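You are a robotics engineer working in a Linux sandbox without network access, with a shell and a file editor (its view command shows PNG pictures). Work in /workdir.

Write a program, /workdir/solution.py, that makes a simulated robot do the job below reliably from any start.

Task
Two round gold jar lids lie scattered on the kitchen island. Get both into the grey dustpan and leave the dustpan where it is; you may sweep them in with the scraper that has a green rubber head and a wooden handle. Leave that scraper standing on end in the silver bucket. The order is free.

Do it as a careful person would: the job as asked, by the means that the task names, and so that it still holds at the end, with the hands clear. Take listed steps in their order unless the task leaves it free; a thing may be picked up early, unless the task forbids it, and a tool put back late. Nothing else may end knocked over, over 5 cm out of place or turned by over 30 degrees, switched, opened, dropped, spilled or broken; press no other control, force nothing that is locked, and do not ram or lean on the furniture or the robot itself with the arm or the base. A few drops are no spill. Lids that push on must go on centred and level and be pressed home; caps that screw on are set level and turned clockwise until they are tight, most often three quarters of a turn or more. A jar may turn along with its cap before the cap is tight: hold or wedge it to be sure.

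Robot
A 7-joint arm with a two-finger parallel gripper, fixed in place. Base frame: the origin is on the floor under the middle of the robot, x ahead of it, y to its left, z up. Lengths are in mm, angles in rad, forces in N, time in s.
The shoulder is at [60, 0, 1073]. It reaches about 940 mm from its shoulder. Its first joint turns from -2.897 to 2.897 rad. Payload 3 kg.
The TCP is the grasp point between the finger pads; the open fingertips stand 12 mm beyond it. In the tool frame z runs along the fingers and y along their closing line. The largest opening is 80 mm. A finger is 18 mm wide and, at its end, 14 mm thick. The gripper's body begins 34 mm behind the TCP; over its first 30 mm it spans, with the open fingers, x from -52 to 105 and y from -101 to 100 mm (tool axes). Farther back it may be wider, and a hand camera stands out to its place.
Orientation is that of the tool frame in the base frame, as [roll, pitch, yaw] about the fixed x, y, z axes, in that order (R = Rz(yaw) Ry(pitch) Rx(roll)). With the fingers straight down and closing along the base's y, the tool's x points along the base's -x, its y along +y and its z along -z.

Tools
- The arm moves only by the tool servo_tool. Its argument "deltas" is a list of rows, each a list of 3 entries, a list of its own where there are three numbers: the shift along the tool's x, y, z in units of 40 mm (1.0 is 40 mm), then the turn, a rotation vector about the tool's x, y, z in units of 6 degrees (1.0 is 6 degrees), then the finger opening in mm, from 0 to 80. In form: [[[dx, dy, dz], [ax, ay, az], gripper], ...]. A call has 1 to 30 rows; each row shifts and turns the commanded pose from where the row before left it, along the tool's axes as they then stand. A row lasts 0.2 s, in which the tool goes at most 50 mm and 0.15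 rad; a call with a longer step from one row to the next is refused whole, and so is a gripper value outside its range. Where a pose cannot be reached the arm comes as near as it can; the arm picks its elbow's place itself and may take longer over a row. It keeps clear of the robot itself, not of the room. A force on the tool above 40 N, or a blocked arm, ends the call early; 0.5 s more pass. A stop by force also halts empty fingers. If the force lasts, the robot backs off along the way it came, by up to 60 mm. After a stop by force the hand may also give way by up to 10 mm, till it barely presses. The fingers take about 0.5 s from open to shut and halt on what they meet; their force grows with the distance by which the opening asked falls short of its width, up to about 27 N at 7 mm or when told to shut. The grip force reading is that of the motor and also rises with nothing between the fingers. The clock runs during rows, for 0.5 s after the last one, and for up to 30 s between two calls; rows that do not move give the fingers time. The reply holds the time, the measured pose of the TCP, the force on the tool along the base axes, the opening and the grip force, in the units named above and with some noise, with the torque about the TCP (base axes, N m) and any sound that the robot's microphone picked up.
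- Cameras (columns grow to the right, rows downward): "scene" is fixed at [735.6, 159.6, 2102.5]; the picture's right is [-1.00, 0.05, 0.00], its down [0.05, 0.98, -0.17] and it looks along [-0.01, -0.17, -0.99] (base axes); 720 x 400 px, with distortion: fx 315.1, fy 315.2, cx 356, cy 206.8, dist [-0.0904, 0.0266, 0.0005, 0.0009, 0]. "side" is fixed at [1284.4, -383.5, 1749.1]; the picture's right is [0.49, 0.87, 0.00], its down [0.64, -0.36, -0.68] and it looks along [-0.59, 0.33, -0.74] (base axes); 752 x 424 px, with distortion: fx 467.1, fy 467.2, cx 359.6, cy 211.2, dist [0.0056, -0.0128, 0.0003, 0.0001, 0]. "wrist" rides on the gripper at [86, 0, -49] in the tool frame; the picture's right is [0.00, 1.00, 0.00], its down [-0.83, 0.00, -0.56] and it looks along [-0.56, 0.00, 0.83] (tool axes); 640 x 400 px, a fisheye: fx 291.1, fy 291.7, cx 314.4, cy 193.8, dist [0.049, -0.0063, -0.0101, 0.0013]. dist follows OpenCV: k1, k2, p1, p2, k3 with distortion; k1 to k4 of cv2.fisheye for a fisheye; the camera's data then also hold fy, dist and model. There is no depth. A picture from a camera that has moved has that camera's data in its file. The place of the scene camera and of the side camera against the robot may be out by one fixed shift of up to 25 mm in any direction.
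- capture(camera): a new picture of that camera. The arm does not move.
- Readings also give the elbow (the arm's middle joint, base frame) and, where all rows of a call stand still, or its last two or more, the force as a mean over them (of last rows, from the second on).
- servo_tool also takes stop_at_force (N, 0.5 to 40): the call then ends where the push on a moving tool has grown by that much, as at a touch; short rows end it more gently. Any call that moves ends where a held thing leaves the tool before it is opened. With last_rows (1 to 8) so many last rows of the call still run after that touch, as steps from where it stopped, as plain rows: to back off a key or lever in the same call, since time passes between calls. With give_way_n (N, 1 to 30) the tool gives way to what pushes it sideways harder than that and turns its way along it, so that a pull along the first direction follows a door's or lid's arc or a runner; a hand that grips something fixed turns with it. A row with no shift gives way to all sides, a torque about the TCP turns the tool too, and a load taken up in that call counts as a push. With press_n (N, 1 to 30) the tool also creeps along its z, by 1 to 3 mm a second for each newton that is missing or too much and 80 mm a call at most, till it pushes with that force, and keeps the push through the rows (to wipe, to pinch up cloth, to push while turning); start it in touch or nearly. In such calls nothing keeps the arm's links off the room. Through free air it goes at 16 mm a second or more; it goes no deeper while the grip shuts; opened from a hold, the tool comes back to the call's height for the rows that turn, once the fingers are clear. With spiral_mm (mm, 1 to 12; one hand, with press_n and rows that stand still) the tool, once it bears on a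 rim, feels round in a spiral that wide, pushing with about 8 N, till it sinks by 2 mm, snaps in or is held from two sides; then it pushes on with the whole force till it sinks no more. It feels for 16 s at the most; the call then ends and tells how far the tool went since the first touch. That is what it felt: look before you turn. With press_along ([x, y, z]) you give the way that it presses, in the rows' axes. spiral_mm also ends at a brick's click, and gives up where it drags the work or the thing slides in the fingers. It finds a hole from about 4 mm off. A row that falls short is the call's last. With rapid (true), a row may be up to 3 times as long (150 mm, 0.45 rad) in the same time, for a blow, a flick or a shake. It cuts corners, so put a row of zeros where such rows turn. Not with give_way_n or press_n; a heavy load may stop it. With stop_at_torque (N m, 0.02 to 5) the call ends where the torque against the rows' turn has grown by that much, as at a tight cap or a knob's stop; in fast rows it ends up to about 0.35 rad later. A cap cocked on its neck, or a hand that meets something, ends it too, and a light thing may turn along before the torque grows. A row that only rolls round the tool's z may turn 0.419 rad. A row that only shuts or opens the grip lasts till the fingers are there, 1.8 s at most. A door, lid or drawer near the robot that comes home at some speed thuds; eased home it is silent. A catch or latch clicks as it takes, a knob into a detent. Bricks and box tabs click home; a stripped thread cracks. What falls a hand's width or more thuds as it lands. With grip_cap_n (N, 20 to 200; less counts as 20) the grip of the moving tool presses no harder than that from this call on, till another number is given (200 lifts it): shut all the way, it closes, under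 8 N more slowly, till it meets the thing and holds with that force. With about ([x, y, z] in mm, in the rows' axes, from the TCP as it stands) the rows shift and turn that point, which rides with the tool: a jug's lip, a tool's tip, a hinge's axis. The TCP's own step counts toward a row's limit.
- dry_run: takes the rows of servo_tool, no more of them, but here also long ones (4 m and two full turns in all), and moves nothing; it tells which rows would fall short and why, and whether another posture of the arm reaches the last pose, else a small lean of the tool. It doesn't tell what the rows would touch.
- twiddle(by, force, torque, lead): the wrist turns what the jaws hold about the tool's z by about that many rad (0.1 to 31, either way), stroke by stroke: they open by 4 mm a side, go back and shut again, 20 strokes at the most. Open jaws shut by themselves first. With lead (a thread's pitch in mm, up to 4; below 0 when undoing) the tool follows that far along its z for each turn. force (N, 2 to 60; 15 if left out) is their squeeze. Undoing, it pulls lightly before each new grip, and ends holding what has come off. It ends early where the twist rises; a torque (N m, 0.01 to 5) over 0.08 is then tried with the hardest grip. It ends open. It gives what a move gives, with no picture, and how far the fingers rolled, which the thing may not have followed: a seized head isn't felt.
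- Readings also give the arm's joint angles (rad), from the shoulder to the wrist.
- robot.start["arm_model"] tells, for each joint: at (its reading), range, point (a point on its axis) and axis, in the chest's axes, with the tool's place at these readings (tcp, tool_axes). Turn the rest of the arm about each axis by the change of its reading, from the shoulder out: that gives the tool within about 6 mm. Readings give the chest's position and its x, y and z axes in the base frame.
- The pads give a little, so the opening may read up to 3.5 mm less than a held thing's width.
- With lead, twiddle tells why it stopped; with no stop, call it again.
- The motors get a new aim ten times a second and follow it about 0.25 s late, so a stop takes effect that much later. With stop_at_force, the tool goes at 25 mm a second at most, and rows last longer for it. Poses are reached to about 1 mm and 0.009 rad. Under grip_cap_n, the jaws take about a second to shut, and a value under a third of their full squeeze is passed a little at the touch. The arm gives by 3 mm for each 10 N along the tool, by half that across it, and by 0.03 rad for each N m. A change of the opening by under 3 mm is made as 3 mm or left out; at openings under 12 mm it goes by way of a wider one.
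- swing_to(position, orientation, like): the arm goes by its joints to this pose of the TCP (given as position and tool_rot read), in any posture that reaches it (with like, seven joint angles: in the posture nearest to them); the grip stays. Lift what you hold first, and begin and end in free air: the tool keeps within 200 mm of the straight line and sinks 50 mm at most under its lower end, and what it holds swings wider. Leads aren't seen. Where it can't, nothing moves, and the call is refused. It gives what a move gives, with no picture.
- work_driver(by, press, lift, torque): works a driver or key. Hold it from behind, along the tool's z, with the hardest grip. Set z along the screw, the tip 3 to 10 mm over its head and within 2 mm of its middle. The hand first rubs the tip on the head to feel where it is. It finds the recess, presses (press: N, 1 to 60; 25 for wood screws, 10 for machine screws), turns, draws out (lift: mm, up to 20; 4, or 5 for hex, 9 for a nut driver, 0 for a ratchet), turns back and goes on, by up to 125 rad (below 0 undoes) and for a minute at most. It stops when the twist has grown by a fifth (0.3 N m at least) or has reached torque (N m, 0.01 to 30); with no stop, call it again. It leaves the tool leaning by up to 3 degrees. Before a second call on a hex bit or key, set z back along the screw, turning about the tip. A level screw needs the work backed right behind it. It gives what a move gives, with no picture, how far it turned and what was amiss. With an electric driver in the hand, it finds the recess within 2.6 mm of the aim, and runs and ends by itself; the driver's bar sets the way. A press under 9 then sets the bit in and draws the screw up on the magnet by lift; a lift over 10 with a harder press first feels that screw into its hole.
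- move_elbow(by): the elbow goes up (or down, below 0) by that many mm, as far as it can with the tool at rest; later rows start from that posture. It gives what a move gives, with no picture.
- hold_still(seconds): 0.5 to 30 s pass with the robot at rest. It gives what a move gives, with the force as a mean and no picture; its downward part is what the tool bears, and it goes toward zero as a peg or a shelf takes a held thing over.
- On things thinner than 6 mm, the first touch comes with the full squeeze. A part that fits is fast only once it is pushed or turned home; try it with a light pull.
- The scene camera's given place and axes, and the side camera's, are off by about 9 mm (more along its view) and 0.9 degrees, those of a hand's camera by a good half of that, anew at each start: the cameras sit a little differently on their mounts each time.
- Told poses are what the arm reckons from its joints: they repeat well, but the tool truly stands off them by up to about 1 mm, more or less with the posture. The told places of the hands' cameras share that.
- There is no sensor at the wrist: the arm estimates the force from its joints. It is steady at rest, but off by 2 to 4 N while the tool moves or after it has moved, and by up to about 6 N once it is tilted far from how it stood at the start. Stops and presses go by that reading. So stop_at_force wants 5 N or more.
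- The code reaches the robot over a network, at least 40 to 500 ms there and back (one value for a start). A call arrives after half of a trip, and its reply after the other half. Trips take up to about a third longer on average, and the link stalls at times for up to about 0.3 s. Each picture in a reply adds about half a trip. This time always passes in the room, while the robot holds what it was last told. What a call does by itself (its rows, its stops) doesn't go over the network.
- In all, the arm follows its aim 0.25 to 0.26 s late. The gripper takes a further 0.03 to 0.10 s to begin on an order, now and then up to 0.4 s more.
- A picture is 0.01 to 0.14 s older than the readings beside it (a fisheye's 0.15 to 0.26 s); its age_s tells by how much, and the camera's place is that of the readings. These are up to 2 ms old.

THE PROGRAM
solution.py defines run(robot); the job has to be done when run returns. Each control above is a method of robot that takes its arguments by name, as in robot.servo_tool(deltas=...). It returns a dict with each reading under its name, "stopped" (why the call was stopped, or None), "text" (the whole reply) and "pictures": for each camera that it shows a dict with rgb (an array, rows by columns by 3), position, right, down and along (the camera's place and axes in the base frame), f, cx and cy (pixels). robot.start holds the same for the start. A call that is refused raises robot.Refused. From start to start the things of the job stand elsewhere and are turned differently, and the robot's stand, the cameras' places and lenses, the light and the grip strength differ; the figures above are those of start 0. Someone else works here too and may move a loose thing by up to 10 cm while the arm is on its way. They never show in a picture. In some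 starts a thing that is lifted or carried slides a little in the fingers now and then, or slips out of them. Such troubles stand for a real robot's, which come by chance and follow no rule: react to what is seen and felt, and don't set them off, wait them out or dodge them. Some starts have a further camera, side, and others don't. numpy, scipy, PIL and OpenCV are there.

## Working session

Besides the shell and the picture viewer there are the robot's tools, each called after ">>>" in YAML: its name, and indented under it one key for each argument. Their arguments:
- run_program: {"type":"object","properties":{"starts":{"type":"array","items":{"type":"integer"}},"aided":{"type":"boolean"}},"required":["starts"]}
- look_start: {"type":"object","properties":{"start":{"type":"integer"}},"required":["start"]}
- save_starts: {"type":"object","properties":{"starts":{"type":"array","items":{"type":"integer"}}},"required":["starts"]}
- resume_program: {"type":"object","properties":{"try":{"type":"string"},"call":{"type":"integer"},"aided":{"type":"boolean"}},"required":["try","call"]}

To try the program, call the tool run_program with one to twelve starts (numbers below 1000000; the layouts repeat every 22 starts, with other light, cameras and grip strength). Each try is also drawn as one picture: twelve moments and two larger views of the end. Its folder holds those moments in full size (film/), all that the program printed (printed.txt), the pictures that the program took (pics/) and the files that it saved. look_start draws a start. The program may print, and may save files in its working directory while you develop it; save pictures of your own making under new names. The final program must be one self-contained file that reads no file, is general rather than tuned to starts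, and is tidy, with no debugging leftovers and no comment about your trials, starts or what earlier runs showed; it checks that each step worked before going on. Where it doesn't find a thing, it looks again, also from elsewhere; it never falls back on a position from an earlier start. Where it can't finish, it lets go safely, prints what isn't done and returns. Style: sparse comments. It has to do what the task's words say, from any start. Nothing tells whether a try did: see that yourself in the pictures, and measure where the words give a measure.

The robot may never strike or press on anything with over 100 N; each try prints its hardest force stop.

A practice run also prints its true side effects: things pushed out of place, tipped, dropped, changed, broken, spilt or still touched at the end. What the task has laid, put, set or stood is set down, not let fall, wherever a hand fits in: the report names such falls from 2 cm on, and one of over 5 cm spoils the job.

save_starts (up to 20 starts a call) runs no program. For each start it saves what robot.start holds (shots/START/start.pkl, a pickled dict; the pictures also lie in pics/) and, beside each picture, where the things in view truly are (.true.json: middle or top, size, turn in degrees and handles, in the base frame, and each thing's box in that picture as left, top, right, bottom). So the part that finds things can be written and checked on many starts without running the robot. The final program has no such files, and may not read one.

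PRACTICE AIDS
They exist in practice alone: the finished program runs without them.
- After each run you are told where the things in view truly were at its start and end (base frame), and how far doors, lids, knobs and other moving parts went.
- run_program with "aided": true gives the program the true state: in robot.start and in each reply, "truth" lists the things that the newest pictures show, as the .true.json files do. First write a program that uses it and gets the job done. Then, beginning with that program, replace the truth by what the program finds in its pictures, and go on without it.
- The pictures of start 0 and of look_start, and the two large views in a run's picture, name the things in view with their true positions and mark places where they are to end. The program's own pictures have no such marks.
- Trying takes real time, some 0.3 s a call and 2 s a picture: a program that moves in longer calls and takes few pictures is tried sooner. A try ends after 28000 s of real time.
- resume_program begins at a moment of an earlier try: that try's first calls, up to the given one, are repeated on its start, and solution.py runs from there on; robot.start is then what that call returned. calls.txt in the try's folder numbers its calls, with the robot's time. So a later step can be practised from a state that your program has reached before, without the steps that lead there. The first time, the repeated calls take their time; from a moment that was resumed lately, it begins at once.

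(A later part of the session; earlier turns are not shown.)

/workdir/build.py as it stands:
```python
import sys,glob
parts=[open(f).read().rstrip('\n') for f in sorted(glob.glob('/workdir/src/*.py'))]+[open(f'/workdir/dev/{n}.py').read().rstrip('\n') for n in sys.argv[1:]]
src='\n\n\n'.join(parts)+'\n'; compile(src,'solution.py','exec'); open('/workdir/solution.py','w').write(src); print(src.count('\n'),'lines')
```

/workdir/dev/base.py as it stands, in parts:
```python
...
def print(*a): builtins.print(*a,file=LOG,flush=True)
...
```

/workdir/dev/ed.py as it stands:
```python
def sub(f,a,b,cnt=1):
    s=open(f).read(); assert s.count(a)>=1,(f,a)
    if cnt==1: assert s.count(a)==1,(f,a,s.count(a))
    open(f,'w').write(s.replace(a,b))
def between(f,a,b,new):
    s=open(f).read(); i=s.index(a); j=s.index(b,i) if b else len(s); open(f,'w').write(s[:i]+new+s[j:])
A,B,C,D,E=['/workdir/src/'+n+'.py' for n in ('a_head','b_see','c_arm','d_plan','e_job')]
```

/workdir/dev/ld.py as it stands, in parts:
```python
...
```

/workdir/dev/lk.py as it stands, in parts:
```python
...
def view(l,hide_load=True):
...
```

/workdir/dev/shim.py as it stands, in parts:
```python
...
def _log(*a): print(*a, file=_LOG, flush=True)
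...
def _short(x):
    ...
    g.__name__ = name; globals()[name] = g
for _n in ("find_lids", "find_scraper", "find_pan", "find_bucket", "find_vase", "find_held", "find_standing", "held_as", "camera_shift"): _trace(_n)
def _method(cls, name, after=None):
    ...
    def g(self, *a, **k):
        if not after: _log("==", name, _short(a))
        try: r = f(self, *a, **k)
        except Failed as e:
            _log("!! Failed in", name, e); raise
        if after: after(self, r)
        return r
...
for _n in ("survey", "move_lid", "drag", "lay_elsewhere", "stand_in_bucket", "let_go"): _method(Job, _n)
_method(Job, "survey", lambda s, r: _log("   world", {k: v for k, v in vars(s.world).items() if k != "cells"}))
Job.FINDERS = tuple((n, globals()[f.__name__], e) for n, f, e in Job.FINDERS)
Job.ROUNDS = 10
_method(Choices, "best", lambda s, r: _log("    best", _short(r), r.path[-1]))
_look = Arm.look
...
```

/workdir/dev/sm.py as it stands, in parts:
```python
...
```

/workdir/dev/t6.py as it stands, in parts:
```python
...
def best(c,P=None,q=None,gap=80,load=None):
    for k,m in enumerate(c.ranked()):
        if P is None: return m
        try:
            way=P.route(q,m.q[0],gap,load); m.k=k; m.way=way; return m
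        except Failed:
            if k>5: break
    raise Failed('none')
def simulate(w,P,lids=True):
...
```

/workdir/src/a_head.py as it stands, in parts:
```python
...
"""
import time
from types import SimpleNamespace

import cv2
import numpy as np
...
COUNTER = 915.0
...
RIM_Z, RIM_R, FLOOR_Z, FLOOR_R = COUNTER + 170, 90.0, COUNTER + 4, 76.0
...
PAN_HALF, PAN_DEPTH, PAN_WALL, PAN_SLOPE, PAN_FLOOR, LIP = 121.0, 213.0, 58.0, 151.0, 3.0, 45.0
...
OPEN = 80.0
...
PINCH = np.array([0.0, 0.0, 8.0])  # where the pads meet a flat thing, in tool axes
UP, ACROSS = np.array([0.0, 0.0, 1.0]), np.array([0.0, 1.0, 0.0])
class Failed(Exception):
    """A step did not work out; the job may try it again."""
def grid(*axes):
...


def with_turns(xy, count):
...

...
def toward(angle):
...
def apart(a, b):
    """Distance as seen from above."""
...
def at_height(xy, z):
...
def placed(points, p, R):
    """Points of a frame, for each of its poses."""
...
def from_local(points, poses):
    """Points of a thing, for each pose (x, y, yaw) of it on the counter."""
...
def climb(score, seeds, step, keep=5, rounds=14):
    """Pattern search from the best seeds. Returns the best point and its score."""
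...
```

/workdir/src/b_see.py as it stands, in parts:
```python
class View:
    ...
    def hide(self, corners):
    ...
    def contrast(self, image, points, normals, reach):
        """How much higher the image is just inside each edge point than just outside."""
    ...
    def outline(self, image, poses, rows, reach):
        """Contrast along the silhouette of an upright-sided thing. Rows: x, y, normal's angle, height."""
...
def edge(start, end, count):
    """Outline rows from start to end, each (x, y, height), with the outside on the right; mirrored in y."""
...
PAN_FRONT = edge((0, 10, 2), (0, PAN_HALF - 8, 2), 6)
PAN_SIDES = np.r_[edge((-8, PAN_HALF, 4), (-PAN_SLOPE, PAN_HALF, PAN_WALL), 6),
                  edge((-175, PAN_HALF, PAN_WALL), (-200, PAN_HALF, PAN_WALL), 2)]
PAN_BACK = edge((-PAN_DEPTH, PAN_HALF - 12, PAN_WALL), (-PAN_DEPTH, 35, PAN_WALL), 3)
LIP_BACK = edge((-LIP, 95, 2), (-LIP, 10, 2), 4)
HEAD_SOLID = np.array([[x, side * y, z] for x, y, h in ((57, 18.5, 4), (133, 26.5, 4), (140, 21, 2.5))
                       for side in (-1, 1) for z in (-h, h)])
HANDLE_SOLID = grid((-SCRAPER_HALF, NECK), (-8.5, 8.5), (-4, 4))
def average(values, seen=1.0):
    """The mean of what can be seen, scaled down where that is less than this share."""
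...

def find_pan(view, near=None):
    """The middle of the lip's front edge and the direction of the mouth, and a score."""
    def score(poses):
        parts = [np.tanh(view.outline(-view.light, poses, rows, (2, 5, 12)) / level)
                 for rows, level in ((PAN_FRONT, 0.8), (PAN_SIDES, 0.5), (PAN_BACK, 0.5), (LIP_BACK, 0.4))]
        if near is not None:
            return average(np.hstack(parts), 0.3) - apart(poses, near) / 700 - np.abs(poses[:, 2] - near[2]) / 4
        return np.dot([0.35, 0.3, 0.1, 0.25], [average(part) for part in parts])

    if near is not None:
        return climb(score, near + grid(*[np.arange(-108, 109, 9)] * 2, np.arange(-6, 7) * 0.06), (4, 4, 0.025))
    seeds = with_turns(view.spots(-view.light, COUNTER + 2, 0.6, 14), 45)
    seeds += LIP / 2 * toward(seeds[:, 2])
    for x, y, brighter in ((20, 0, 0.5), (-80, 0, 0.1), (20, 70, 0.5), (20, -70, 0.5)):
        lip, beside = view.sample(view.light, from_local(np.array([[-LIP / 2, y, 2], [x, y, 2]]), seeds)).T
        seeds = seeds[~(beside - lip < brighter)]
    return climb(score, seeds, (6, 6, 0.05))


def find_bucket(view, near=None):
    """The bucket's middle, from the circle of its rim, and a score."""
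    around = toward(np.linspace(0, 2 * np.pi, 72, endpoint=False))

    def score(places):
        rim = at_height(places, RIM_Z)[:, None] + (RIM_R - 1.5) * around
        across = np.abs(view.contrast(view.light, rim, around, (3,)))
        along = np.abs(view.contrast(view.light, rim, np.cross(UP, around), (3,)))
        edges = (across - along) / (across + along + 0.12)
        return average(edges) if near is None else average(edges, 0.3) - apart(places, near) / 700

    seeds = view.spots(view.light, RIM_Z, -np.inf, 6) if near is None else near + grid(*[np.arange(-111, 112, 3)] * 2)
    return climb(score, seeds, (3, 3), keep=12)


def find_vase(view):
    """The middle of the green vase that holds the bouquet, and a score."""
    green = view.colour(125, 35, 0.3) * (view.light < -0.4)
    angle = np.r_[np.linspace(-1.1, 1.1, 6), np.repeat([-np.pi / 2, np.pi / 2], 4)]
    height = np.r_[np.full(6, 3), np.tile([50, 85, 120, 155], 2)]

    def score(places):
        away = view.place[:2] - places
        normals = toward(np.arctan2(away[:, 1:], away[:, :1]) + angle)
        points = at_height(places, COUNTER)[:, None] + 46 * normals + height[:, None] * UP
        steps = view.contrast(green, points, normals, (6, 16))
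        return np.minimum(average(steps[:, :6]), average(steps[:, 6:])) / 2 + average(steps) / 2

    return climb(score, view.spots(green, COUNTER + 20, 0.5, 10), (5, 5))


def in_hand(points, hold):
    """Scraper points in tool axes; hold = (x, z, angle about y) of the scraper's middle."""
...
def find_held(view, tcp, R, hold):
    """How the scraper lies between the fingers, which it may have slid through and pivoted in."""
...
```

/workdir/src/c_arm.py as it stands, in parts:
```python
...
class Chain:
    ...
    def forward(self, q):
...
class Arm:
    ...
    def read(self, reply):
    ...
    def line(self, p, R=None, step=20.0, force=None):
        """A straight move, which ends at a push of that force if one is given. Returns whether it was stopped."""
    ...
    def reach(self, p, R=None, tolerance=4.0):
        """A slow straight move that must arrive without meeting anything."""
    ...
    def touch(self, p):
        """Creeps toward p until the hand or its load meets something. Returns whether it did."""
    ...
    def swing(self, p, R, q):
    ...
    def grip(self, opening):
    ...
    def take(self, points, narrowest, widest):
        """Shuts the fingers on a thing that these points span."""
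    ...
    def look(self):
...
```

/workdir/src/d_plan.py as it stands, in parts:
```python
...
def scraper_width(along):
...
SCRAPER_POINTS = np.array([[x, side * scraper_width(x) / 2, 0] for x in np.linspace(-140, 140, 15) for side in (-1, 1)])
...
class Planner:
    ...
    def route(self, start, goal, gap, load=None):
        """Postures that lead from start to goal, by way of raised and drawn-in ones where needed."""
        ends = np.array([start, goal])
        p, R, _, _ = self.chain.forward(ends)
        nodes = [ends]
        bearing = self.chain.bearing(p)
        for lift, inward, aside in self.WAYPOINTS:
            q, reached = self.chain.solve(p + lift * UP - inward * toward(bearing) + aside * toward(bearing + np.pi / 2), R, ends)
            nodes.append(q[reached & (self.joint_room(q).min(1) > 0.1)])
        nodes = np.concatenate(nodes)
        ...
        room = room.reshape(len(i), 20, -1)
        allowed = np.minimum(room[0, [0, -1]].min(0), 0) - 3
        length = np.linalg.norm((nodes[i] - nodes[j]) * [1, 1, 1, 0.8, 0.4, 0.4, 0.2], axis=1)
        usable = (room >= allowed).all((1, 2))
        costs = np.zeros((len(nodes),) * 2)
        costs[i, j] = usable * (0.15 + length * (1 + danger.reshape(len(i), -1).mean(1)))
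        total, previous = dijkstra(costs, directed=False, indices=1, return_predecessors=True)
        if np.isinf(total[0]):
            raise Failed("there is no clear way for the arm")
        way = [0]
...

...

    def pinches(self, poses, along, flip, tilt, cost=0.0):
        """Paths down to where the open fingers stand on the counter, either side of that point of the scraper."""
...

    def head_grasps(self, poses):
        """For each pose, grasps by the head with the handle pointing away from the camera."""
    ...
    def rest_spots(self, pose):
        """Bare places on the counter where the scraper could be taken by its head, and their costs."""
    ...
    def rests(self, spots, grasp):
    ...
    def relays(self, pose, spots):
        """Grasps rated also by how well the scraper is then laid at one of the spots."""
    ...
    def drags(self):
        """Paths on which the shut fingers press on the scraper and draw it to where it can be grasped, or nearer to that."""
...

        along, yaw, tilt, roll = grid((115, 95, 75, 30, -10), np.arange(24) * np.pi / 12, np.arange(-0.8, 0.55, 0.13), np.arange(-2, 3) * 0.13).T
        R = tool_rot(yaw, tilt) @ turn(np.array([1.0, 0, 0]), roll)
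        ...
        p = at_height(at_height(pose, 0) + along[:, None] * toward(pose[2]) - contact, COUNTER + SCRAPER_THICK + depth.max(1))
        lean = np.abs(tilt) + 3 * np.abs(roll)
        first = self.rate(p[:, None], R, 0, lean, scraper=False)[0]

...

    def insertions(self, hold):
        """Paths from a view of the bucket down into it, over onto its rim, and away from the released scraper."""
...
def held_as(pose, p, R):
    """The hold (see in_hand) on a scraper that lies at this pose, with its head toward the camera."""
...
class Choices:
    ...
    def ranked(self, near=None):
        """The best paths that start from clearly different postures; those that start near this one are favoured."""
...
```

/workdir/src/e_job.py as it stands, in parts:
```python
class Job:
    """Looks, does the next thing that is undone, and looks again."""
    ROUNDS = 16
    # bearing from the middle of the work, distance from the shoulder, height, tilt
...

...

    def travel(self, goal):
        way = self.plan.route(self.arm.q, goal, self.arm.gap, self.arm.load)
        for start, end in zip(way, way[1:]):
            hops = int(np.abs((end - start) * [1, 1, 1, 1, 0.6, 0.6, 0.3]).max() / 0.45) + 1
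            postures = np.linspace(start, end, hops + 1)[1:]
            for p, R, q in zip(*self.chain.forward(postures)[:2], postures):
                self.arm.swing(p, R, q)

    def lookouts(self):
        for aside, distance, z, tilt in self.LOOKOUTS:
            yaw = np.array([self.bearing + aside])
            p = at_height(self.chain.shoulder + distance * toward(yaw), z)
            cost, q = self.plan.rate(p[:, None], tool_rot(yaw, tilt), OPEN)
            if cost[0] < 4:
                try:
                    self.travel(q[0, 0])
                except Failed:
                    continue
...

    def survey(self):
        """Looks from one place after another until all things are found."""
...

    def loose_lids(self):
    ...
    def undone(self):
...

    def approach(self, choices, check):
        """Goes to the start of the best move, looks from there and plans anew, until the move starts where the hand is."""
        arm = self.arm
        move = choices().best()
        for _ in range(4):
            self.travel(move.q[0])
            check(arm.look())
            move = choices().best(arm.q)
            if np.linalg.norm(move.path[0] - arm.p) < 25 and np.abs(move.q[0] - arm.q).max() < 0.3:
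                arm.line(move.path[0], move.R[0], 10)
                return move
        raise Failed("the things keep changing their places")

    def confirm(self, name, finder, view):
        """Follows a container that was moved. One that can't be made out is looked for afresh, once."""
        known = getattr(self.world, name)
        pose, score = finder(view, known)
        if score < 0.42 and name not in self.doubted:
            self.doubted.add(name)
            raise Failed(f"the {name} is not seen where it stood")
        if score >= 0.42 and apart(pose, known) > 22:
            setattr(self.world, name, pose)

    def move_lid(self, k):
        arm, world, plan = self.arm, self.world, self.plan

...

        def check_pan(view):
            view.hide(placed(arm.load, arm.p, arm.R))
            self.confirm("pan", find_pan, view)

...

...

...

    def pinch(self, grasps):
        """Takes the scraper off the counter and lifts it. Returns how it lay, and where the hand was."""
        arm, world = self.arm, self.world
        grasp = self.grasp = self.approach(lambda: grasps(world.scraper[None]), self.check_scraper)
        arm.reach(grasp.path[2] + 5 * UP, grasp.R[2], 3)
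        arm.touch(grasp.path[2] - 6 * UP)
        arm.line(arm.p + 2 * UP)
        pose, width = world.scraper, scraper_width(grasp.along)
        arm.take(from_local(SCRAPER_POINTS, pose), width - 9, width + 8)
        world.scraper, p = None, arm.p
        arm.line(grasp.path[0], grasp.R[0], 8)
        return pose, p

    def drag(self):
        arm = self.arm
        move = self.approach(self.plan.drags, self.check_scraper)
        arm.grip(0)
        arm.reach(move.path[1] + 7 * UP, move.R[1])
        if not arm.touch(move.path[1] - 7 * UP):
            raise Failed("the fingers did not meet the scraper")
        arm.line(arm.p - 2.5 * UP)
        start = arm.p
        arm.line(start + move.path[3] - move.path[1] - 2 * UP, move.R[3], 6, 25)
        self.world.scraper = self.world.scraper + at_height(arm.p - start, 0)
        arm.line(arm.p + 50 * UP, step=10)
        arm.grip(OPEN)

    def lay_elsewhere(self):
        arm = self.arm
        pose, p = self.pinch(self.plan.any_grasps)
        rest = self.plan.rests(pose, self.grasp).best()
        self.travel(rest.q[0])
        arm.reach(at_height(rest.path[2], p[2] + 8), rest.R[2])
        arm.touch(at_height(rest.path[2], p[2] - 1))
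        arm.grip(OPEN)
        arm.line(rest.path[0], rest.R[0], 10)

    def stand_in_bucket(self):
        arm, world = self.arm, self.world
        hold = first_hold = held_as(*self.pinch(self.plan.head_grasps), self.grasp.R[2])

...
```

```bash
cd /workdir/dev && python - <<'EOF'
from ed import *
sub(D,'grid((115, 95, 75, 30, -10), np','grid((115, 95, 75, 30, -10, -60, -110), np')
sub(D,'lean = np.abs(tilt) + 3 * np.abs(roll)','lean = np.abs(tilt) + 3 * np.abs(roll) + np.abs(along - 75) / 100')
sub(D,'''            raise Failed("there is no clear way for the arm")''','''            return []''')
sub(D,'by way of raised and drawn-in ones where needed."""','by way of raised and drawn-in ones where needed; none if it is blocked."""')
sub(B,'''HEAD_SOLID =''','''LIP_SIDES = edge((-6, PAN_HALF, 3), (4 - LIP, PAN_HALF, 12), 4)
HEAD_SOLID =''')
between(B,'def find_pan','    seeds = with_turns(view.spots(-view.light','''def dark_edges(view, poses, rows, level):
    return np.tanh(view.outline(-view.light, poses, rows, (2, 5, 12)) / level)


def find_pan(view):
    """The middle of the lip's front edge and the direction of the mouth, and a score."""
    def score(poses):
        parts = ((PAN_FRONT, 0.8, 0.35), (PAN_SIDES, 0.5, 0.3), (PAN_BACK, 0.5, 0.1), (LIP_BACK, 0.4, 0.25))
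        return sum(weight * average(dark_edges(view, poses, rows, level)) for rows, level, weight in parts)

''')
between(B,'def find_bucket','def find_vase','''def find_lip(view, near):
    """As find_pan, close to a known pose and from close by, where little more than the lip is in view."""
    def score(poses):
        parts = ((PAN_FRONT, 0.8), (LIP_BACK, 0.4), (LIP_SIDES, 0.8), (LIP_SIDES, 0.8))
        return average(np.hstack([dark_edges(view, poses, *part) for part in parts]), 0.35)

    return climb(score, near + grid(*[np.arange(-12, 13, 4)] * 2, (-0.03, 0, 0.03)), (2, 2, 0.01))


def find_bucket(view, near=None):
    """The bucket's middle, from the circle of its rim, and a score."""
    around = toward(np.linspace(0, 2 * np.pi, 72, endpoint=False))

    def score(places):
        rim = at_height(places, RIM_Z)[:, None] + (RIM_R - 1.5) * around
        across = np.abs(view.contrast(view.light, rim, around, (3,)))
        along = np.abs(view.contrast(view.light, rim, np.cross(UP, around), (3,)))
        return average((across - along) / (across + along + 0.12), 1.0 if near is None else 0.4)

    seeds = view.spots(view.light, RIM_Z, -np.inf, 6) if near is None else near + grid(*[np.arange(-9, 10, 3)] * 2)
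    return climb(score, seeds, (3, 3), keep=12)


''')
sub(A,'import time\n','import time\nfrom contextlib import suppress\nfrom itertools import islice\n')
sub(E,'ROUNDS = 16','ROUNDS = 24')
between(E,'    def travel','    def lookouts','''    def travel(self, goal):
        """Takes the arm to this posture. Returns whether there was a clear way."""
        way = self.plan.route(self.arm.q, goal, self.arm.gap, self.arm.load)
        for start, end in zip(way, way[1:]):
            hops = int(np.abs((end - start) * [1, 1, 1, 1, 0.6, 0.6, 0.3]).max() / 0.45) + 1
            postures = np.linspace(start, end, hops + 1)[1:]
            for p, R, q in zip(*self.chain.forward(postures)[:2], postures):
                self.arm.swing(p, R, q)
        return len(way) > 0

    def travel_to_best(self, choices, near=None):
        for move in islice(choices.ranked(near), 8):
            if self.travel(move.q[0]):
                return move
        raise Failed("the arm has no room for its next move")

''')
between(E,'            if cost[0] < 4:','    def survey','''            if cost[0] < 4 and self.travel(q[0, 0]):
                yield self.arm.look()

''')
between(E,'    def approach','    def move_lid','''    def approach(self, choices, check):
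        """Goes to the start of the best move, looks from there and plans anew, until the move starts where the hand is."""
        arm = self.arm
        self.travel_to_best(choices())
        for _ in range(4):
            check(arm.look())
            moves = choices()
            for move in islice(moves.ranked(arm.q), 1):
                if np.linalg.norm(move.path[0] - arm.p) < 25 and np.abs(move.q[0] - arm.q).max() < 0.3:
                    arm.line(move.path[0], move.R[0], 10)
                    return move
            self.travel_to_best(moves, arm.q)
        raise Failed("the things keep changing their places")

    def confirm(self, name, seen):
        """A container that can't be made out in its place is looked for afresh, once."""
        if not seen and name not in self.doubted:
            self.doubted.add(name)
            raise Failed(f"the {name} is not seen where it stood")

''')
sub(E,'self.confirm("pan", find_pan, view)','self.confirm("pan", find_lip(view, world.pan)[1] > 0.6)')
between(E,'    def pinch','def run','''    def pinch(self, grasps):
        """Takes the scraper off the counter and lifts it. Returns how it lay, and where the hand was."""
        arm, world = self.arm, self.world
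        grasp = self.grasp = self.approach(grasps, self.check_scraper)
        arm.grip(grasp.gap)
        arm.reach(grasp.path[2] + 7 * UP, grasp.R[2], 3)
        arm.touch(grasp.path[2] - 6 * UP)
        if arm.p[2] > grasp.path[2, 2] + 4:
            raise Failed("something lies under a finger")
        arm.line(arm.p + 2 * UP)
        pose, width = world.scraper, scraper_width(grasp.along)
        arm.take(from_local(SCRAPER_POINTS, pose), width - 9, width + 8)
        world.scraper, p = None, arm.p
        arm.line(grasp.path[0], grasp.R[0], 8)
        return pose, p

    def drag(self):
        arm = self.arm
        move = self.grasp = self.approach(self.plan.drags, self.check_scraper)
        arm.grip(0)
        arm.reach(move.path[1] + 7 * UP, move.R[1])
        if not arm.touch(move.path[1] - 7 * UP):
            raise Failed("the fingers did not meet the scraper")
        arm.line(arm.p - 2.5 * UP)
        start = arm.p
        arm.line(start + move.path[3] - move.path[1] - 2 * UP, move.R[3], 6, 25)
        self.world.scraper = self.world.scraper + at_height(arm.p - start, 0)
        arm.line(arm.p + 50 * UP, step=10)
        arm.grip(OPEN)

    def lay_elsewhere(self, spots):
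        arm = self.arm
        _, p = self.pinch(lambda: self.plan.relays(self.world.scraper, spots))
        rest = self.travel_to_best(self.plan.rests(spots, self.grasp))
        arm.reach(at_height(rest.path[2], p[2] + 8), rest.R[2])
        arm.touch(at_height(rest.path[2], p[2] - 1))
        arm.grip(rest.gap)
        arm.line(rest.path[0], rest.R[0], 10)
        arm.grip(OPEN)

    def stand_in_bucket(self):
        arm, world = self.arm, self.world
        hold = first_hold = held_as(*self.pinch(lambda: self.plan.head_grasps(world.scraper[None])), self.grasp.R[2])

        def check_hold(view):
            nonlocal hold
            hold, _ = find_held(view, arm.p, arm.R, first_hold)
            arm.load = np.r_[in_hand(SCRAPER_POINTS, hold), in_hand(SCRAPER_POINTS[:2], hold) + [0, 0, 20]]

        def check_bucket(view):
            check_hold(view)
            for solid in (HEAD_SOLID, HANDLE_SOLID):
                view.hide(placed(in_hand(solid * [1, 1.1, 1.3], hold), arm.p, arm.R))
            self.confirm("bucket", find_bucket(view, world.bucket)[1] > 0.3)

        check_hold(arm.look())
        entry = self.approach(lambda: self.plan.insertions(hold), check_bucket)
        try:
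            for p, R in zip(entry.path[1:5], entry.R[1:5]):
                arm.reach(p, R)
            arm.touch(2.2 * entry.path[5] - 1.2 * entry.path[4])
        except Failed:
            arm.line(at_height(arm.p, entry.path[1, 2]), step=10, force=15)
            raise
        arm.grip(OPEN)
        world.head = arm.p
        arm.line(entry.path[6], entry.R[6], 10)

    def work_on_scraper(self):
        """Takes it to the bucket if its head can be grasped well; otherwise first brings it to where it can."""
        plan, pose = self.plan, self.world.scraper
        steps = [(plan.head_grasps(pose[None]).cost.min(), self.stand_in_bucket)]
        if steps[0][0] > 5:
            spots = plan.rest_spots(pose)
            steps += [(plan.relays(pose, spots).cost.min(), lambda: self.lay_elsewhere(spots)), (plan.drags().cost.min() + 2, self.drag)]
        min(steps, key=lambda step: step[0])[1]()

    def let_go(self):
        """Puts what is held back where it was taken from, or else down where it is, and draws the open hand up."""
        arm, grasp = self.arm, self.grasp
        with suppress(Failed):
            if arm.load is not None and self.travel(grasp.q[0]):
                arm.reach(grasp.path[2] + 12 * UP, grasp.R[2])
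        with suppress(Failed):
            if arm.load is not None:
                arm.line(at_height(arm.p, COUNTER), step=2, force=5)
                arm.grip(arm.gap + 14)
        if arm.p[2] < COUNTER + 80:
            arm.line(at_height(arm.p, COUNTER + 80), step=10, force=10)
        arm.grip(OPEN)

    def finish(self):
        world, fruitless = self.world, 0
        for _ in range(self.ROUNDS):
            self.grasp = None
            try:
                self.survey()
                if not self.undone() or fruitless == 2:
                    return
                if self.loose_lids() and world.pan is not None:
                    self.move_lid(min(self.loose_lids(), key=lambda k: apart(world.lids[k], world.pan)))
                elif all(thing is not None for thing in (world.scraper, world.bucket, world.pan)):
                    self.work_on_scraper()
                else:
                    fruitless += 1
            except Failed as trouble:
                print(f"Trying again: {trouble}.")
                self.let_go()
                if self.grasp is not None:
                    fingertips = np.outer((-1, 1), ACROSS * (self.grasp.gap / 2 + 7)) + PINCH
                    world.misses += list(placed(fingertips, self.grasp.path[2], self.grasp.R[2]))


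''')
s=open('shim.py').read()
s=s.replace('"find_pan", ','"find_pan", "find_lip", ').replace('Job.ROUNDS = 10','Job.ROUNDS = 14')
s=s.replace('''_method(Choices, "best", lambda s, r: _log("    best", _short(r), r.path[-1]))''','''_method(Job, "travel_to_best", lambda s, r: _log("    best", _short(r), r.path[-1]))
_method(Job, "approach", lambda s, r: _log("    final", _short(r), r.path[-1]))''')
s=s.replace('if not after: _log("==", name, _short(a))','if not after: _log("==", name, _short(a) if name != "lay_elsewhere" else "")')
s=s.replace('''if k != "cells"}''','''if k not in ("cells", "misses")}''')
open('shim.py','w').write(s)
sub('t6.py','''        try:
            way=P.route(q,m.q[0],gap,load); m.k=k; m.way=way; return m
        except Failed:
            if k>5: break''','''        m.way=P.route(q,m.q[0],gap,load); m.k=k
        if len(m.way): return m
        if k>6: break''')
EOF
cd .. && python build.py shim && cd dev && python t14.py x | cut -c1-250
```

```text
1164 lines
8 [15.16, -86.84, 0]  [ inf  inf 39.9] DRAG s-110 [-86. -52.] hand[43. 66.] arm[ 75. 110.  18.  37.]  [ inf  inf 38.5] DRAG s-10 [23. 19.] hand[24. 79.] arm[ 62. 108.  41.  57.]  [ inf  inf 37.9] DRAG s-10 [-21. -22.] hand[24. 79.] arm[ 63. 108.  40.
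6 [90.3, 37.74, 0.04]  [inf inf inf]  FAILED none
8 [83.37, 3.35, -0.2]  [inf inf inf]  FAILED none
0 [57.53, -43.84, 0.08]  [inf inf inf]  FAILED none
8 [57.32, -51.92, -0.05]  [inf inf inf]  FAILED none
8 [25.31, -94.7, -0.21]  [inf inf inf]  FAILED none
8 [0, 0, 0]  [ inf  inf 38.1] DRAG s-10 [  4. -30.] hand[29. 66.] arm[ 71. 102.  26.  57.]  [inf inf 23.] DRAG s-10 [-16. -42.] hand[35. 81.] arm[ 80. 101.  41.  65.]  [inf 8.2 inf] RELAY s35 f0 t0 to c3.0 k0 d22 turn-119 | [0.4 inf inf] H s100 t11 I
```

>>> run_program:
  starts: [8,4,20,5,6,14]
  aided: true

```text
start 8: the program ran to its end; ended at 430 s after 190 calls; force stops 0; side effects: none; picture: runs/011_start8/film.png
truly, at the start (base frame, mm): salsa jar lid middle [740.0, 30.0, 922.0], turned 180.0 degrees; dustpan middle [850.0, 318.0, 947.0], turned -90.0 degrees; pesto jar lid middle [830.0, -20.0, 922.0], turned 180.0 degrees; bowl scraper middle [920.0, -10.0, 919.0], turned -91.0 degrees; ice bucket top [780.0, -210.0, 919.0], turned 180.0 degrees; far bar stool middle [569.0, -340.0, 541.0], turned 90.0 degrees
truly, at the end (base frame, mm): salsa jar lid middle [793.0, 263.0, 926.0], turned -157.0 degrees; dustpan middle [850.0, 318.0, 947.0], turned -90.0 degrees; pesto jar lid middle [881.0, 240.0, 927.0], turned -67.0 degrees; bowl scraper middle [731.0, -162.0, 1054.0], turned 134.0 degrees; ice bucket top [780.0, -210.0, 919.0], turned -180.0 degrees; ice bucket middle [780.0, -210.0, 1000.0], turned -180.0 degrees
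truly, parts that move: bag clip jaw turns from 0 (shut) to 20 (open) degrees: -0 at the start, -0 to -0 on the way, -0 at the end
Trying again: the bucket is not seen where it stood.
Both lids lie in the dustpan and the scraper stands in the bucket.

start 4: the program ran to its end; ended at 524 s after 245 calls; force stops 0; side effects: none; picture: runs/011_start4/film.png
truly, at the start (base frame, mm): salsa jar lid middle [670.0, 140.0, 922.0], turned -90.0 degrees; dustpan middle [382.0, 250.0, 947.0], turned 0.0 degrees; pesto jar lid middle [720.0, 230.0, 922.0], turned -90.0 degrees; bowl scraper middle [809.0, 335.0, 919.0], turned -5.0 degrees; ice bucket top [910.0, 180.0, 919.0], turned -90.0 degrees; napkin pack middle [390.0, 600.0, 997.0], turned -78.0 degrees; napkin holder middle [390.0, 600.0, 981.0], turned -78.0 degrees; bouquet middle [689.0, 592.0, 1227.0], turned -90.0 degrees; pen middle [620.0, 420.0, 919.0], turned -15.0 degrees; flower vase middle [670.0, 590.0, 1025.0], turned -90.0 degrees
truly, at the end (base frame, mm): salsa jar lid middle [456.0, 264.0, 927.0], turned -124.0 degrees; dustpan middle [382.0, 250.0, 947.0], turned 0.0 degrees; pesto jar lid middle [416.0, 196.0, 926.0], turned 100.0 degrees; bowl scraper middle [773.0, -48.0, 824.0], turned -3.0 degrees; ice bucket top [911.0, 170.0, 919.0], turned -85.0 degrees; ice bucket middle [911.0, 170.0, 1000.0], turned -85.0 degrees; far bar stool middle [1040.0, -31.0, 541.0], turned 180.0 degrees; near bar stool middle [500.0, -31.0, 541.0], turned 180.0 degrees; bag clip middle [1055.0, 216.0, 921.0], turned -49.0 degrees; bag clip jaw middle [1064.0, 219.0, 920.0], turned to -0.0 degrees (shut 0.0, open 20.0)
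truly, parts that move: bag clip jaw turns from 0 (shut) to 20 (open) degrees: -0 at the start, -0 to -0 on the way, -0 at the end
Trying again: the fingers did not get hold of it.
Trying again: it slipped out of the fingers.
Trying again: the scraper is no longer where it lay.
Trying again: the scraper is no longer where it lay.
Trying again: the scraper is no longer where it lay.
Trying again: the scraper is no longer where it lay.
Trying again: the scraper is no longer where it lay.
Trying again: the scraper is no longer where it lay.
Trying again: the scraper is no longer where it lay.
Trying again: the scraper is no longer where it lay.
Not done: scraper not seen standing in the bucket.

start 20: the program ran to its end; ended at 327 s after 133 calls; force stops 0; side effects: none; picture: runs/011_start20/film.png
truly, at the start (base frame, mm): salsa jar lid middle [670.0, 90.0, 922.0], turned -90.0 degrees; dustpan middle [382.0, 200.0, 947.0], turned 0.0 degrees; pesto jar lid middle [720.0, 180.0, 922.0], turned -90.0 degrees; bowl scraper middle [745.0, 296.0, 919.0], turned 5.0 degrees; ice bucket top [910.0, 130.0, 919.0], turned -90.0 degrees; napkin pack middle [390.0, 550.0, 997.0], turned -78.0 degrees; napkin holder middle [390.0, 550.0, 981.0], turned -78.0 degrees
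truly, at the end (base frame, mm): salsa jar lid middle [455.0, 170.0, 927.0], turned -82.0 degrees; dustpan middle [382.0, 200.0, 947.0], turned 0.0 degrees; pesto jar lid middle [454.0, 262.0, 926.0], turned 32.0 degrees; bowl scraper middle [855.0, 132.0, 1054.0], turned 158.0 degrees; ice bucket top [918.0, 112.0, 919.0], turned -83.0 degrees; ice bucket middle [918.0, 112.0, 1000.0], turned -83.0 degrees
truly, parts that move: bag clip jaw turns from 0 (shut) to 20 (open) degrees: -0 at the start, -0 to -0 on the way, -0 at the end
Trying again: the bucket is not seen where it stood.
Both lids lie in the dustpan and the scraper stands in the bucket.

start 5: the program ran to its end; ended at 501 s after 230 calls; force stops 0; side effects: none; picture: runs/011_start5/film.png
truly, at the start (base frame, mm): salsa jar lid middle [670.0, 190.0, 922.0], turned -90.0 degrees; dustpan middle [382.0, 300.0, 947.0], turned 0.0 degrees; pesto jar lid middle [720.0, 280.0, 922.0], turned -90.0 degrees; bowl scraper middle [783.0, 390.0, 919.0], turned 175.0 degrees; ice bucket top [910.0, 230.0, 919.0], turned -90.0 degrees; napkin pack middle [390.0, 650.0, 997.0], turned -78.0 degrees; napkin holder middle [390.0, 650.0, 981.0], turned -78.0 degrees
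truly, at the end (base frame, mm): salsa jar lid middle [459.0, 273.0, 927.0], turned -68.0 degrees; dustpan middle [382.0, 300.0, 947.0], turned 0.0 degrees; pesto jar lid middle [458.0, 360.0, 927.0], turned 15.0 degrees; bowl scraper middle [873.0, 174.0, 1054.0], turned -125.0 degrees; ice bucket top [910.0, 230.0, 919.0], turned -90.0 degrees
truly, parts that move: bag clip jaw turns from 0 (shut) to 20 (open) degrees: -0 at the start, -0 to -0 on the way, -0 at the end
Trying again: it slipped out of the fingers.
Trying again: something lies under a finger.
Trying again: it slipped out of the fingers.
Trying again: it slipped out of the fingers.
Trying again: the bucket is not seen where it stood.
Trying again: it slipped out of the fingers.
Both lids lie in the dustpan and the scraper stands in the bucket.

start 6: the program ran to its end; ended at 345 s after 164 calls; force stops 0; side effects: none; picture: runs/011_start6/film.png
truly, at the start (base frame, mm): salsa jar lid middle [375.0, 573.0, 922.0], turned -45.0 degrees; dustpan middle [93.0, 447.0, 947.0], turned 45.0 degrees; pesto jar lid middle [346.0, 672.0, 922.0], turned -45.0 degrees; bowl scraper middle [395.0, 897.0, 919.0], turned -148.0 degrees; ice bucket top [516.0, 771.0, 919.0], turned -45.0 degrees; napkin pack middle [-148.0, 700.0, 997.0], turned -33.0 degrees; napkin holder middle [-148.0, 700.0, 981.0], turned -33.0 degrees
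truly, at the end (base frame, mm): salsa jar lid middle [165.0, 479.0, 927.0], turned -52.0 degrees; dustpan middle [93.0, 447.0, 947.0], turned 45.0 degrees; pesto jar lid middle [102.0, 540.0, 927.0], turned 60.0 degrees; bowl scraper middle [523.0, 702.0, 1054.0], turned -80.0 degrees; ice bucket top [516.0, 771.0, 919.0], turned -45.0 degrees
truly, parts that move: bag clip jaw turns from 0 (shut) to 20 (open) degrees: -0 at the start, -0 to -0 on the way, -0 at the end
Trying again: the arm was stopped on its way.
Trying again: the bucket is not seen where it stood.
Trying again: it slipped out of the fingers.
Both lids lie in the dustpan and the scraper stands in the bucket.

start 14: the program ran to its end; ended at 225 s after 103 calls; force stops 0; side effects: none; picture: runs/011_start14/film.png
truly, at the start (base frame, mm): salsa jar lid middle [740.0, 30.0, 922.0], turned 180.0 degrees; dustpan middle [850.0, 318.0, 947.0], turned -90.0 degrees; pesto jar lid middle [830.0, -20.0, 922.0], turned 180.0 degrees; bowl scraper middle [940.0, -101.0, 919.0], turned 180.0 degrees; ice bucket top [780.0, -210.0, 919.0], turned 180.0 degrees
truly, at the end (base frame, mm): salsa jar lid middle [799.0, 241.0, 927.0], turned -172.0 degrees; dustpan middle [850.0, 318.0, 947.0], turned -90.0 degrees; pesto jar lid middle [886.0, 237.0, 927.0], turned -98.0 degrees; bowl scraper middle [729.0, -163.0, 1054.0], turned 132.0 degrees; ice bucket top [780.0, -210.0, 919.0], turned -180.0 degrees; ice bucket middle [780.0, -210.0, 1000.0], turned -180.0 degrees
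truly, parts that move: bag clip jaw turns from 0 (shut) to 20 (open) degrees: -0 at the start, -0 to -0 on the way, -0 at the end
Both lids lie in the dustpan and the scraper stands in the bucket.
```

```bash
cd /workdir && python dev/sm.py 011_start4 | cut -c1-200 | head -40; python dev/sm.py 011_start4 'lay_else|stand_in' | cut -c1-200 | head -70
```

```text
== move_lid [0]
 find_lids [[[673.53, 140.54, 30.01], 0.99], [[722.95, 229.53, 26.77], 0.78]]
 find_lip [[555.95, 250.16, 0.01], 0.89]
== move_lid [1]
 find_lids [[[718.5 , 227.6 , 26.84], 1.0]]
 find_lip [[556.97, 252.6 , 0.01], 0.87]
== lay_elsewhere 
 find_scraper [[810.75, 333.51, 6.19], 0.96]
!! Failed in lay_elsewhere the fingers did not get hold of it
== let_go []
== drag []
 find_scraper [[846.48, 380.65, 6.2 ], 0.94]
== lay_elsewhere 
 find_scraper [[716.15, 304.88, 6.19], 0.9]
== stand_in_bucket []
 find_scraper [[690.64, 285.47, 4.45], 0.88]
 held_as [-92.01 47.11 0.35]
 find_held [[-84.08, 54.19, 0.44], 11844.93]
 #130 swing 0 t 298.3 p [720.0, 114.2, 1208.1] F [0.5, 0.7, -0.5] gap 0.0 q [ 0.09 0.11 -0.07 1.77 0.89 0.98 0.12] STOP the held thing left the tool; the commanded pose is now the measured one 
!! Failed in travel_to_best it slipped out of the fingers
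!! Failed in approach it slipped out of the fingers
!! Failed in stand_in_bucket it slipped out of the fingers
== let_go []
== lay_elsewhere 
 find_scraper [[735.61, -36.01, 6.09], 0.1]
!! Failed in approach the scraper is no longer where it lay
!! Failed in lay_elsewhere the scraper is no longer where it lay
== let_go []
== stand_in_bucket []
 find_scraper [[682.93, -25.7 , 6.16], 0.0]
!! Failed in approach the scraper is no longer where it lay
!! Failed in stand_in_bucket the scraper is no longer where it lay
== let_go []
== stand_in_bucket []
 find_scraper [[674.07, -25.8 , -0.1 ], 0.0]
!! Failed in approach the scraper is no longer where it lay
!! Failed in stand_in_bucket the scraper is no longer where it lay
== let_go []
== stand_in_bucket []
 find_scraper [[672.17, -25.49, -0.09], 0.0]
== lay_elsewhere 
 #54 swing 0 t 124.6 p [542.8, 63.1, 1346.7] F [0.1, 0.9, 0.2] gap 79.5 q [ 0.16 -0.35 -0.03 1.82 0.01 1.37 -0.06] 
 #55 swing 0 t 126.5 p [673.6, 132.2, 1272.2] F [0.8, 0.0, 1.1] gap 79.5 q [ 0.26 0.03 -0.02 1.61 -0.09 1.2 -0.87] 
 #56 swing 0 t 128.5 p [768.4, 226.0, 1151.7] F [0.5, 1.2, 0.7] gap 79.5 q [ 0.33 0.41 0.02 1.4 -0.2 1.01 -1.65] 
 #57 swing 0 t 130.4 p [811.4, 328.6, 994.9] F [-0.6, 2.3, -0.9] gap 79.5 q [ 0.42 0.79 0.03 1.19 -0.3 0.83 -2.44] 
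 best {'along': 5.0, 'flip': 3.14, 'tilt': -0.4, 'gap': 37.0, 'cost': 14.16} [811.62 328.19 930.17]
 #58 cap [809.0, 335.0, 919.0], -5.0, 0
 find_scraper [[810.75, 333.51, 6.19], 0.96]
 #59 servo 1 {} t 132.3 p [813.0, 332.7, 995.1] F [1.5, 0.5, -1.1] gap 79.5 q [ 0.43 0.81 0.03 1.16 -0.3 0.85 -2.44] 
 final {'along': 5.0, 'flip': 3.14, 'tilt': -0.4, 'gap': 37.0, 'cost': 17.04} [812.63 333.35 930.17]
 #60 servo 3 {} t 133.8 p [813.2, 333.1, 995.5] F [0.4, 0.2, -0.2] gap 36.8 q [ 0.42 0.81 0.03 1.17 -0.3 0.84 -2.44] 
 #61 servo 12 F6} t 136.9 p [812.8, 333.3, 936.4] F [1.0, 1.7, 0.0] gap 36.8 q [ 0.43 0.88 0.03 1.19 -0.32 0.76 -2.41] 
 #62 servo 9 F5} t 139.3 p [812.8, 333.4, 930.3] F [0.3, 0.8, 2.2] gap 36.8 q [ 0.43 0.89 0.03 1.19 -0.32 0.75 -2.41] STOP row 8: dF as much as was asked; the commanded pose now lies on the row's line
 #63 servo 1 {} t 140.2 p [813.0, 332.4, 932.2] F [0.6, 1.6, -0.4] gap 36.8 q [ 0.42 0.88 0.03 1.19 -0.32 0.75 -2.41] 
 #64 servo 3 {} t 141.7 p [812.9, 332.6, 931.9] F [-0.3, 0.5, -0.8] gap 0.0 q [ 0.42 0.88 0.03 1.19 -0.32 0.75 -2.42] 
 #65 servo 3 {} t 143.2 p [812.9, 332.6, 931.9] F [-0.3, 0.5, -0.9] gap 37.1 q [ 0.42 0.88 0.03 1.19 -0.32 0.75 -2.42] 
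!! Failed in lay_elsewhere the fingers did not get hold of it
== lay_elsewhere 
 #95 swing 0 t 227.8 p [703.7, 196.8, 1165.1] F [-0.1, -0.8, 0.2] gap 80.0 q [ 0.25 0.21 0.07 1.62 -0.07 1.08 -1.27] 
 #96 swing 0 t 230.4 p [751.1, 302.9, 993.6] F [0.4, -1.0, 0.3] gap 80.0 q [ 0.41 0.62 0.03 1.41 -0.14 0.93 -2.55] 
 best {'along': 35.0, 'flip': 3.14, 'tilt': -0.2, 'gap': 37.0, 'cost': 8.24} [751.08 302.73 929.35]
 #97 cap [716.0, 306.0, 919.0], -5.0, 0
 find_scraper [[716.15, 304.88, 6.19], 0.9]
 #98 servo 1 {} t 233.0 p [749.4, 301.4, 995.2] F [0.6, -1.1, -0.3] gap 80.0 q [ 0.41 0.62 0.02 1.42 -0.15 0.94 -2.54] 
 final {'along': 35.0, 'flip': 3.14, 'tilt': -0.2, 'gap': 37.0, 'cost': 8.12} [749.41 301.62 929.35]
 #99 servo 3 {} t 234.6 p [749.4, 301.4, 995.3] F [0.6, -1.2, -0.2] gap 37.1 q [ 0.41 0.62 0.02 1.42 -0.15 0.94 -2.54] 
 #100 servo 12 F6} t 237.6 p [749.1, 301.3, 936.1] F [0.4, 0.7, 0.0] gap 37.1 q [ 0.41 0.68 0.03 1.47 -0.16 0.82 -2.51] 
 #101 servo 9 F5} t 240.1 p [749.0, 301.7, 929.0] F [-0.3, 0.4, 0.0] gap 37.1 q [ 0.41 0.69 0.03 1.47 -0.16 0.81 -2.51] STOP row 9: dF as much as was asked; the commanded pose now lies on the row's li
 #102 servo 1 {} t 241.0 p [749.4, 301.5, 931.2] F [0.2, 0.0, -0.3] gap 37.1 q [ 0.4 0.69 0.03 1.47 -0.16 0.81 -2.51] 
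 #103 servo 3 {} t 242.7 p [749.4, 301.6, 931.1] F [-0.2, -0.1, -0.9] gap 15.4 q [ 0.4 0.69 0.03 1.47 -0.16 0.81 -2.51] 
 #104 servo 8 {} t 245.0 p [749.3, 302.0, 994.2] F [-0.8, -0.7, -1.8] gap 15.4 q [ 0.4 0.62 0.05 1.42 -0.16 0.94 -2.53] 
 #105 swing 0 t 248.3 p [716.4, 278.7, 992.0] F [0.8, -1.3, -1.7] gap 15.4 q [ 0.4 0.57 0.04 1.46 -0.17 1.09 -1.67] 
 #106 swing 0 t 251.2 p [680.4, 256.2, 993.4] F [1.9, -0.1, -0.9] gap 15.4 q [ 0.42 0.53 0.01 1.51 -0.17 1.25 -0.81] 
 best {'along': 35.0, 'flip': 3.14, 'tilt': -0.2, 'gap': 37.0, 'cost': 2.27} [680.35 255.23 929.35]
 #107 servo 11 F6} t 254.9 p [680.3, 254.5, 939.3] F [0.7, 0.2, -1.5] gap 15.4 q [ 0.42 0.58 0.01 1.56 -0.18 1.14 -0.79] 
 #108 servo 7 F5} t 257.4 p [680.4, 255.4, 931.2] F [-0.9, -1.9, 0.2] gap 15.4 q [ 0.42 0.59 0.01 1.56 -0.18 1.12 -0.79] STOP row 7: dF as much as was asked; the commanded pose now lies on the row's l
 #109 servo 3 {} t 258.9 p [680.4, 255.4, 931.2] F [-0.8, -2.1, -0.1] gap 37.4 q [ 0.42 0.59 0.01 1.56 -0.18 1.12 -0.79] 
 #110 servo 7 {} t 260.9 p [679.9, 255.5, 994.2] F [1.2, -0.1, -1.6] gap 37.4 q [ 0.41 0.52 0.02 1.51 -0.17 1.24 -0.81] 
 #111 servo 3 {} t 262.5 p [679.8, 255.5, 993.8] F [1.1, 0.0, -1.6] gap 80.0 q [ 0.41 0.52 0.02 1.51 -0.17 1.24 -0.81] 
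== stand_in_bucket []
 #118 swing 0 t 276.3 p [649.8, 157.4, 1147.2] F [0.3, 0.6, -0.9] gap 80.0 q [ 0.24 0.03 -0.02 1.9 0.23 1. -0.69] 
 #119 swing 0 t 278.1 p [662.4, 185.3, 994.7] F [0.4, 0.5, 0.2] gap 80.0 q [ 0.2 0.26 0.05 1.99 0.43 0.77 -1.35] 
 best {'along': 100.0, 'flip': 3.14, 'tilt': 0.35, 'gap': 66.05, 'cost': 0.41} [662.42 184.79 930.02]
 #120 cap [689.0, 288.0, 919.0], -105.0, 0
 find_scraper [[690.64, 285.47, 4.45], 0.88]
 #121 servo 1 {} t 279.8 p [663.4, 186.2, 995.1] F [-0.2, 0.2, -0.6] gap 80.0 q [ 0.2 0.26 0.05 1.99 0.43 0.77 -1.35] 
 final {'along': 100.0, 'flip': 3.14, 'tilt': 0.35, 'gap': 66.05, 'cost': 0.41} [663.62 186.34 930.02]
 #122 servo 3 {} t 281.3 p [663.3, 186.2, 995.0] F [-0.2, 0.2, -0.6] gap 66.1 q [ 0.2 0.26 0.05 1.99 0.43 0.77 -1.35] 
 #123 servo 12 F6} t 284.4 p [663.9, 186.5, 938.4] F [1.0, -0.4, 1.6] gap 66.1 q [ 0.19 0.35 0.07 2.01 0.47 0.65 -1.41] 
 #124 servo 10 F5} t 287.2 p [663.7, 186.2, 929.7] F [0.3, -1.2, 0.7] gap 66.1 q [ 0.19 0.36 0.07 2.02 0.47 0.64 -1.42] STOP row 10: dF as much as was asked; the commanded pose now lies on the row's l
 #125 servo 1 {} t 288.1 p [663.7, 186.4, 932.1] F [1.2, -0.6, -0.7] gap 66.1 q [ 0.19 0.36 0.07 2.02 0.47 0.64 -1.41] 
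 #126 servo 3 {} t 289.5 p [664.0, 186.4, 932.2] F [0.9, -0.8, -1.5] gap 48.1 q [ 0.19 0.36 0.07 2.01 0.47 0.65 -1.41] 
 #127 servo 8 {} t 292.0 p [662.6, 186.2, 994.8] F [1.1, 0.3, -2.4] gap 47.3 q [ 0.19 0.26 0.06 1.99 0.42 0.76 -1.34] 
 held_as [-92.01 47.11 0.35]
 #128 cap [689.0, 285.0, 973.0], -105.0, 5
 find_held [[-84.08, 54.19, 0.44], 11844.93]
 #129 swing 0 t 295.4 p [662.4, 186.2, 1075.6] F [-0.7, -0.4, -0.4] gap 47.3 q [ 0.18 0.16 0.05 1.91 0.37 0.93 -1.27] 
 #130 swing 0 t 298.3 p [720.0, 114.2, 1208.1] F [0.5, 0.7, -0.5] gap 0.0 q [ 0.09 0.11 -0.07 1.77 0.89 0.98 0.12] STOP the held thing left the tool; the commanded pose is now the measured one 
!! Failed in travel_to_best it slipped out of the fingers
!! Failed in approach it slipped out of the fingers
!! Failed in stand_in_bucket it slipped out of the fingers
== lay_elsewhere 
 #137 swing 0 t 321.3 p [666.9, 69.7, 1203.7] F [0.1, 1.3, -0.5] gap 79.5 q [ 0.24 0.03 -0.13 1.74 -0.01 1.18 -1.04] 
 #138 swing 0 t 323.6 p [716.0, 24.3, 1103.9] F [1.1, 0.3, 0.7] gap 79.5 q [ 0.05 0.26 -0.01 1.67 -0.01 1.12 -2.08] 
 #139 swing 0 t 325.9 p [743.8, -28.5, 993.3] F [0.7, -0.5, 0.9] gap 79.5 q [-0.06 0.49 0.02 1.59 -0.01 1.07 -3.12] 
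 best {'along': 35.0, 'flip': 3.14, 'tilt': 0.0, 'gap': 37.0, 'cost': 11.76} [743.51 -28.34 928. ]
 #140 cap [773.0, -48.0, 824.0], -3.0, 17
 find_scraper [[735.61, -36.01, 6.09], 0.1]
!! Failed in approach the scraper is no longer where it lay
!! Failed in lay_elsewhere the scraper is no longer where it lay
```

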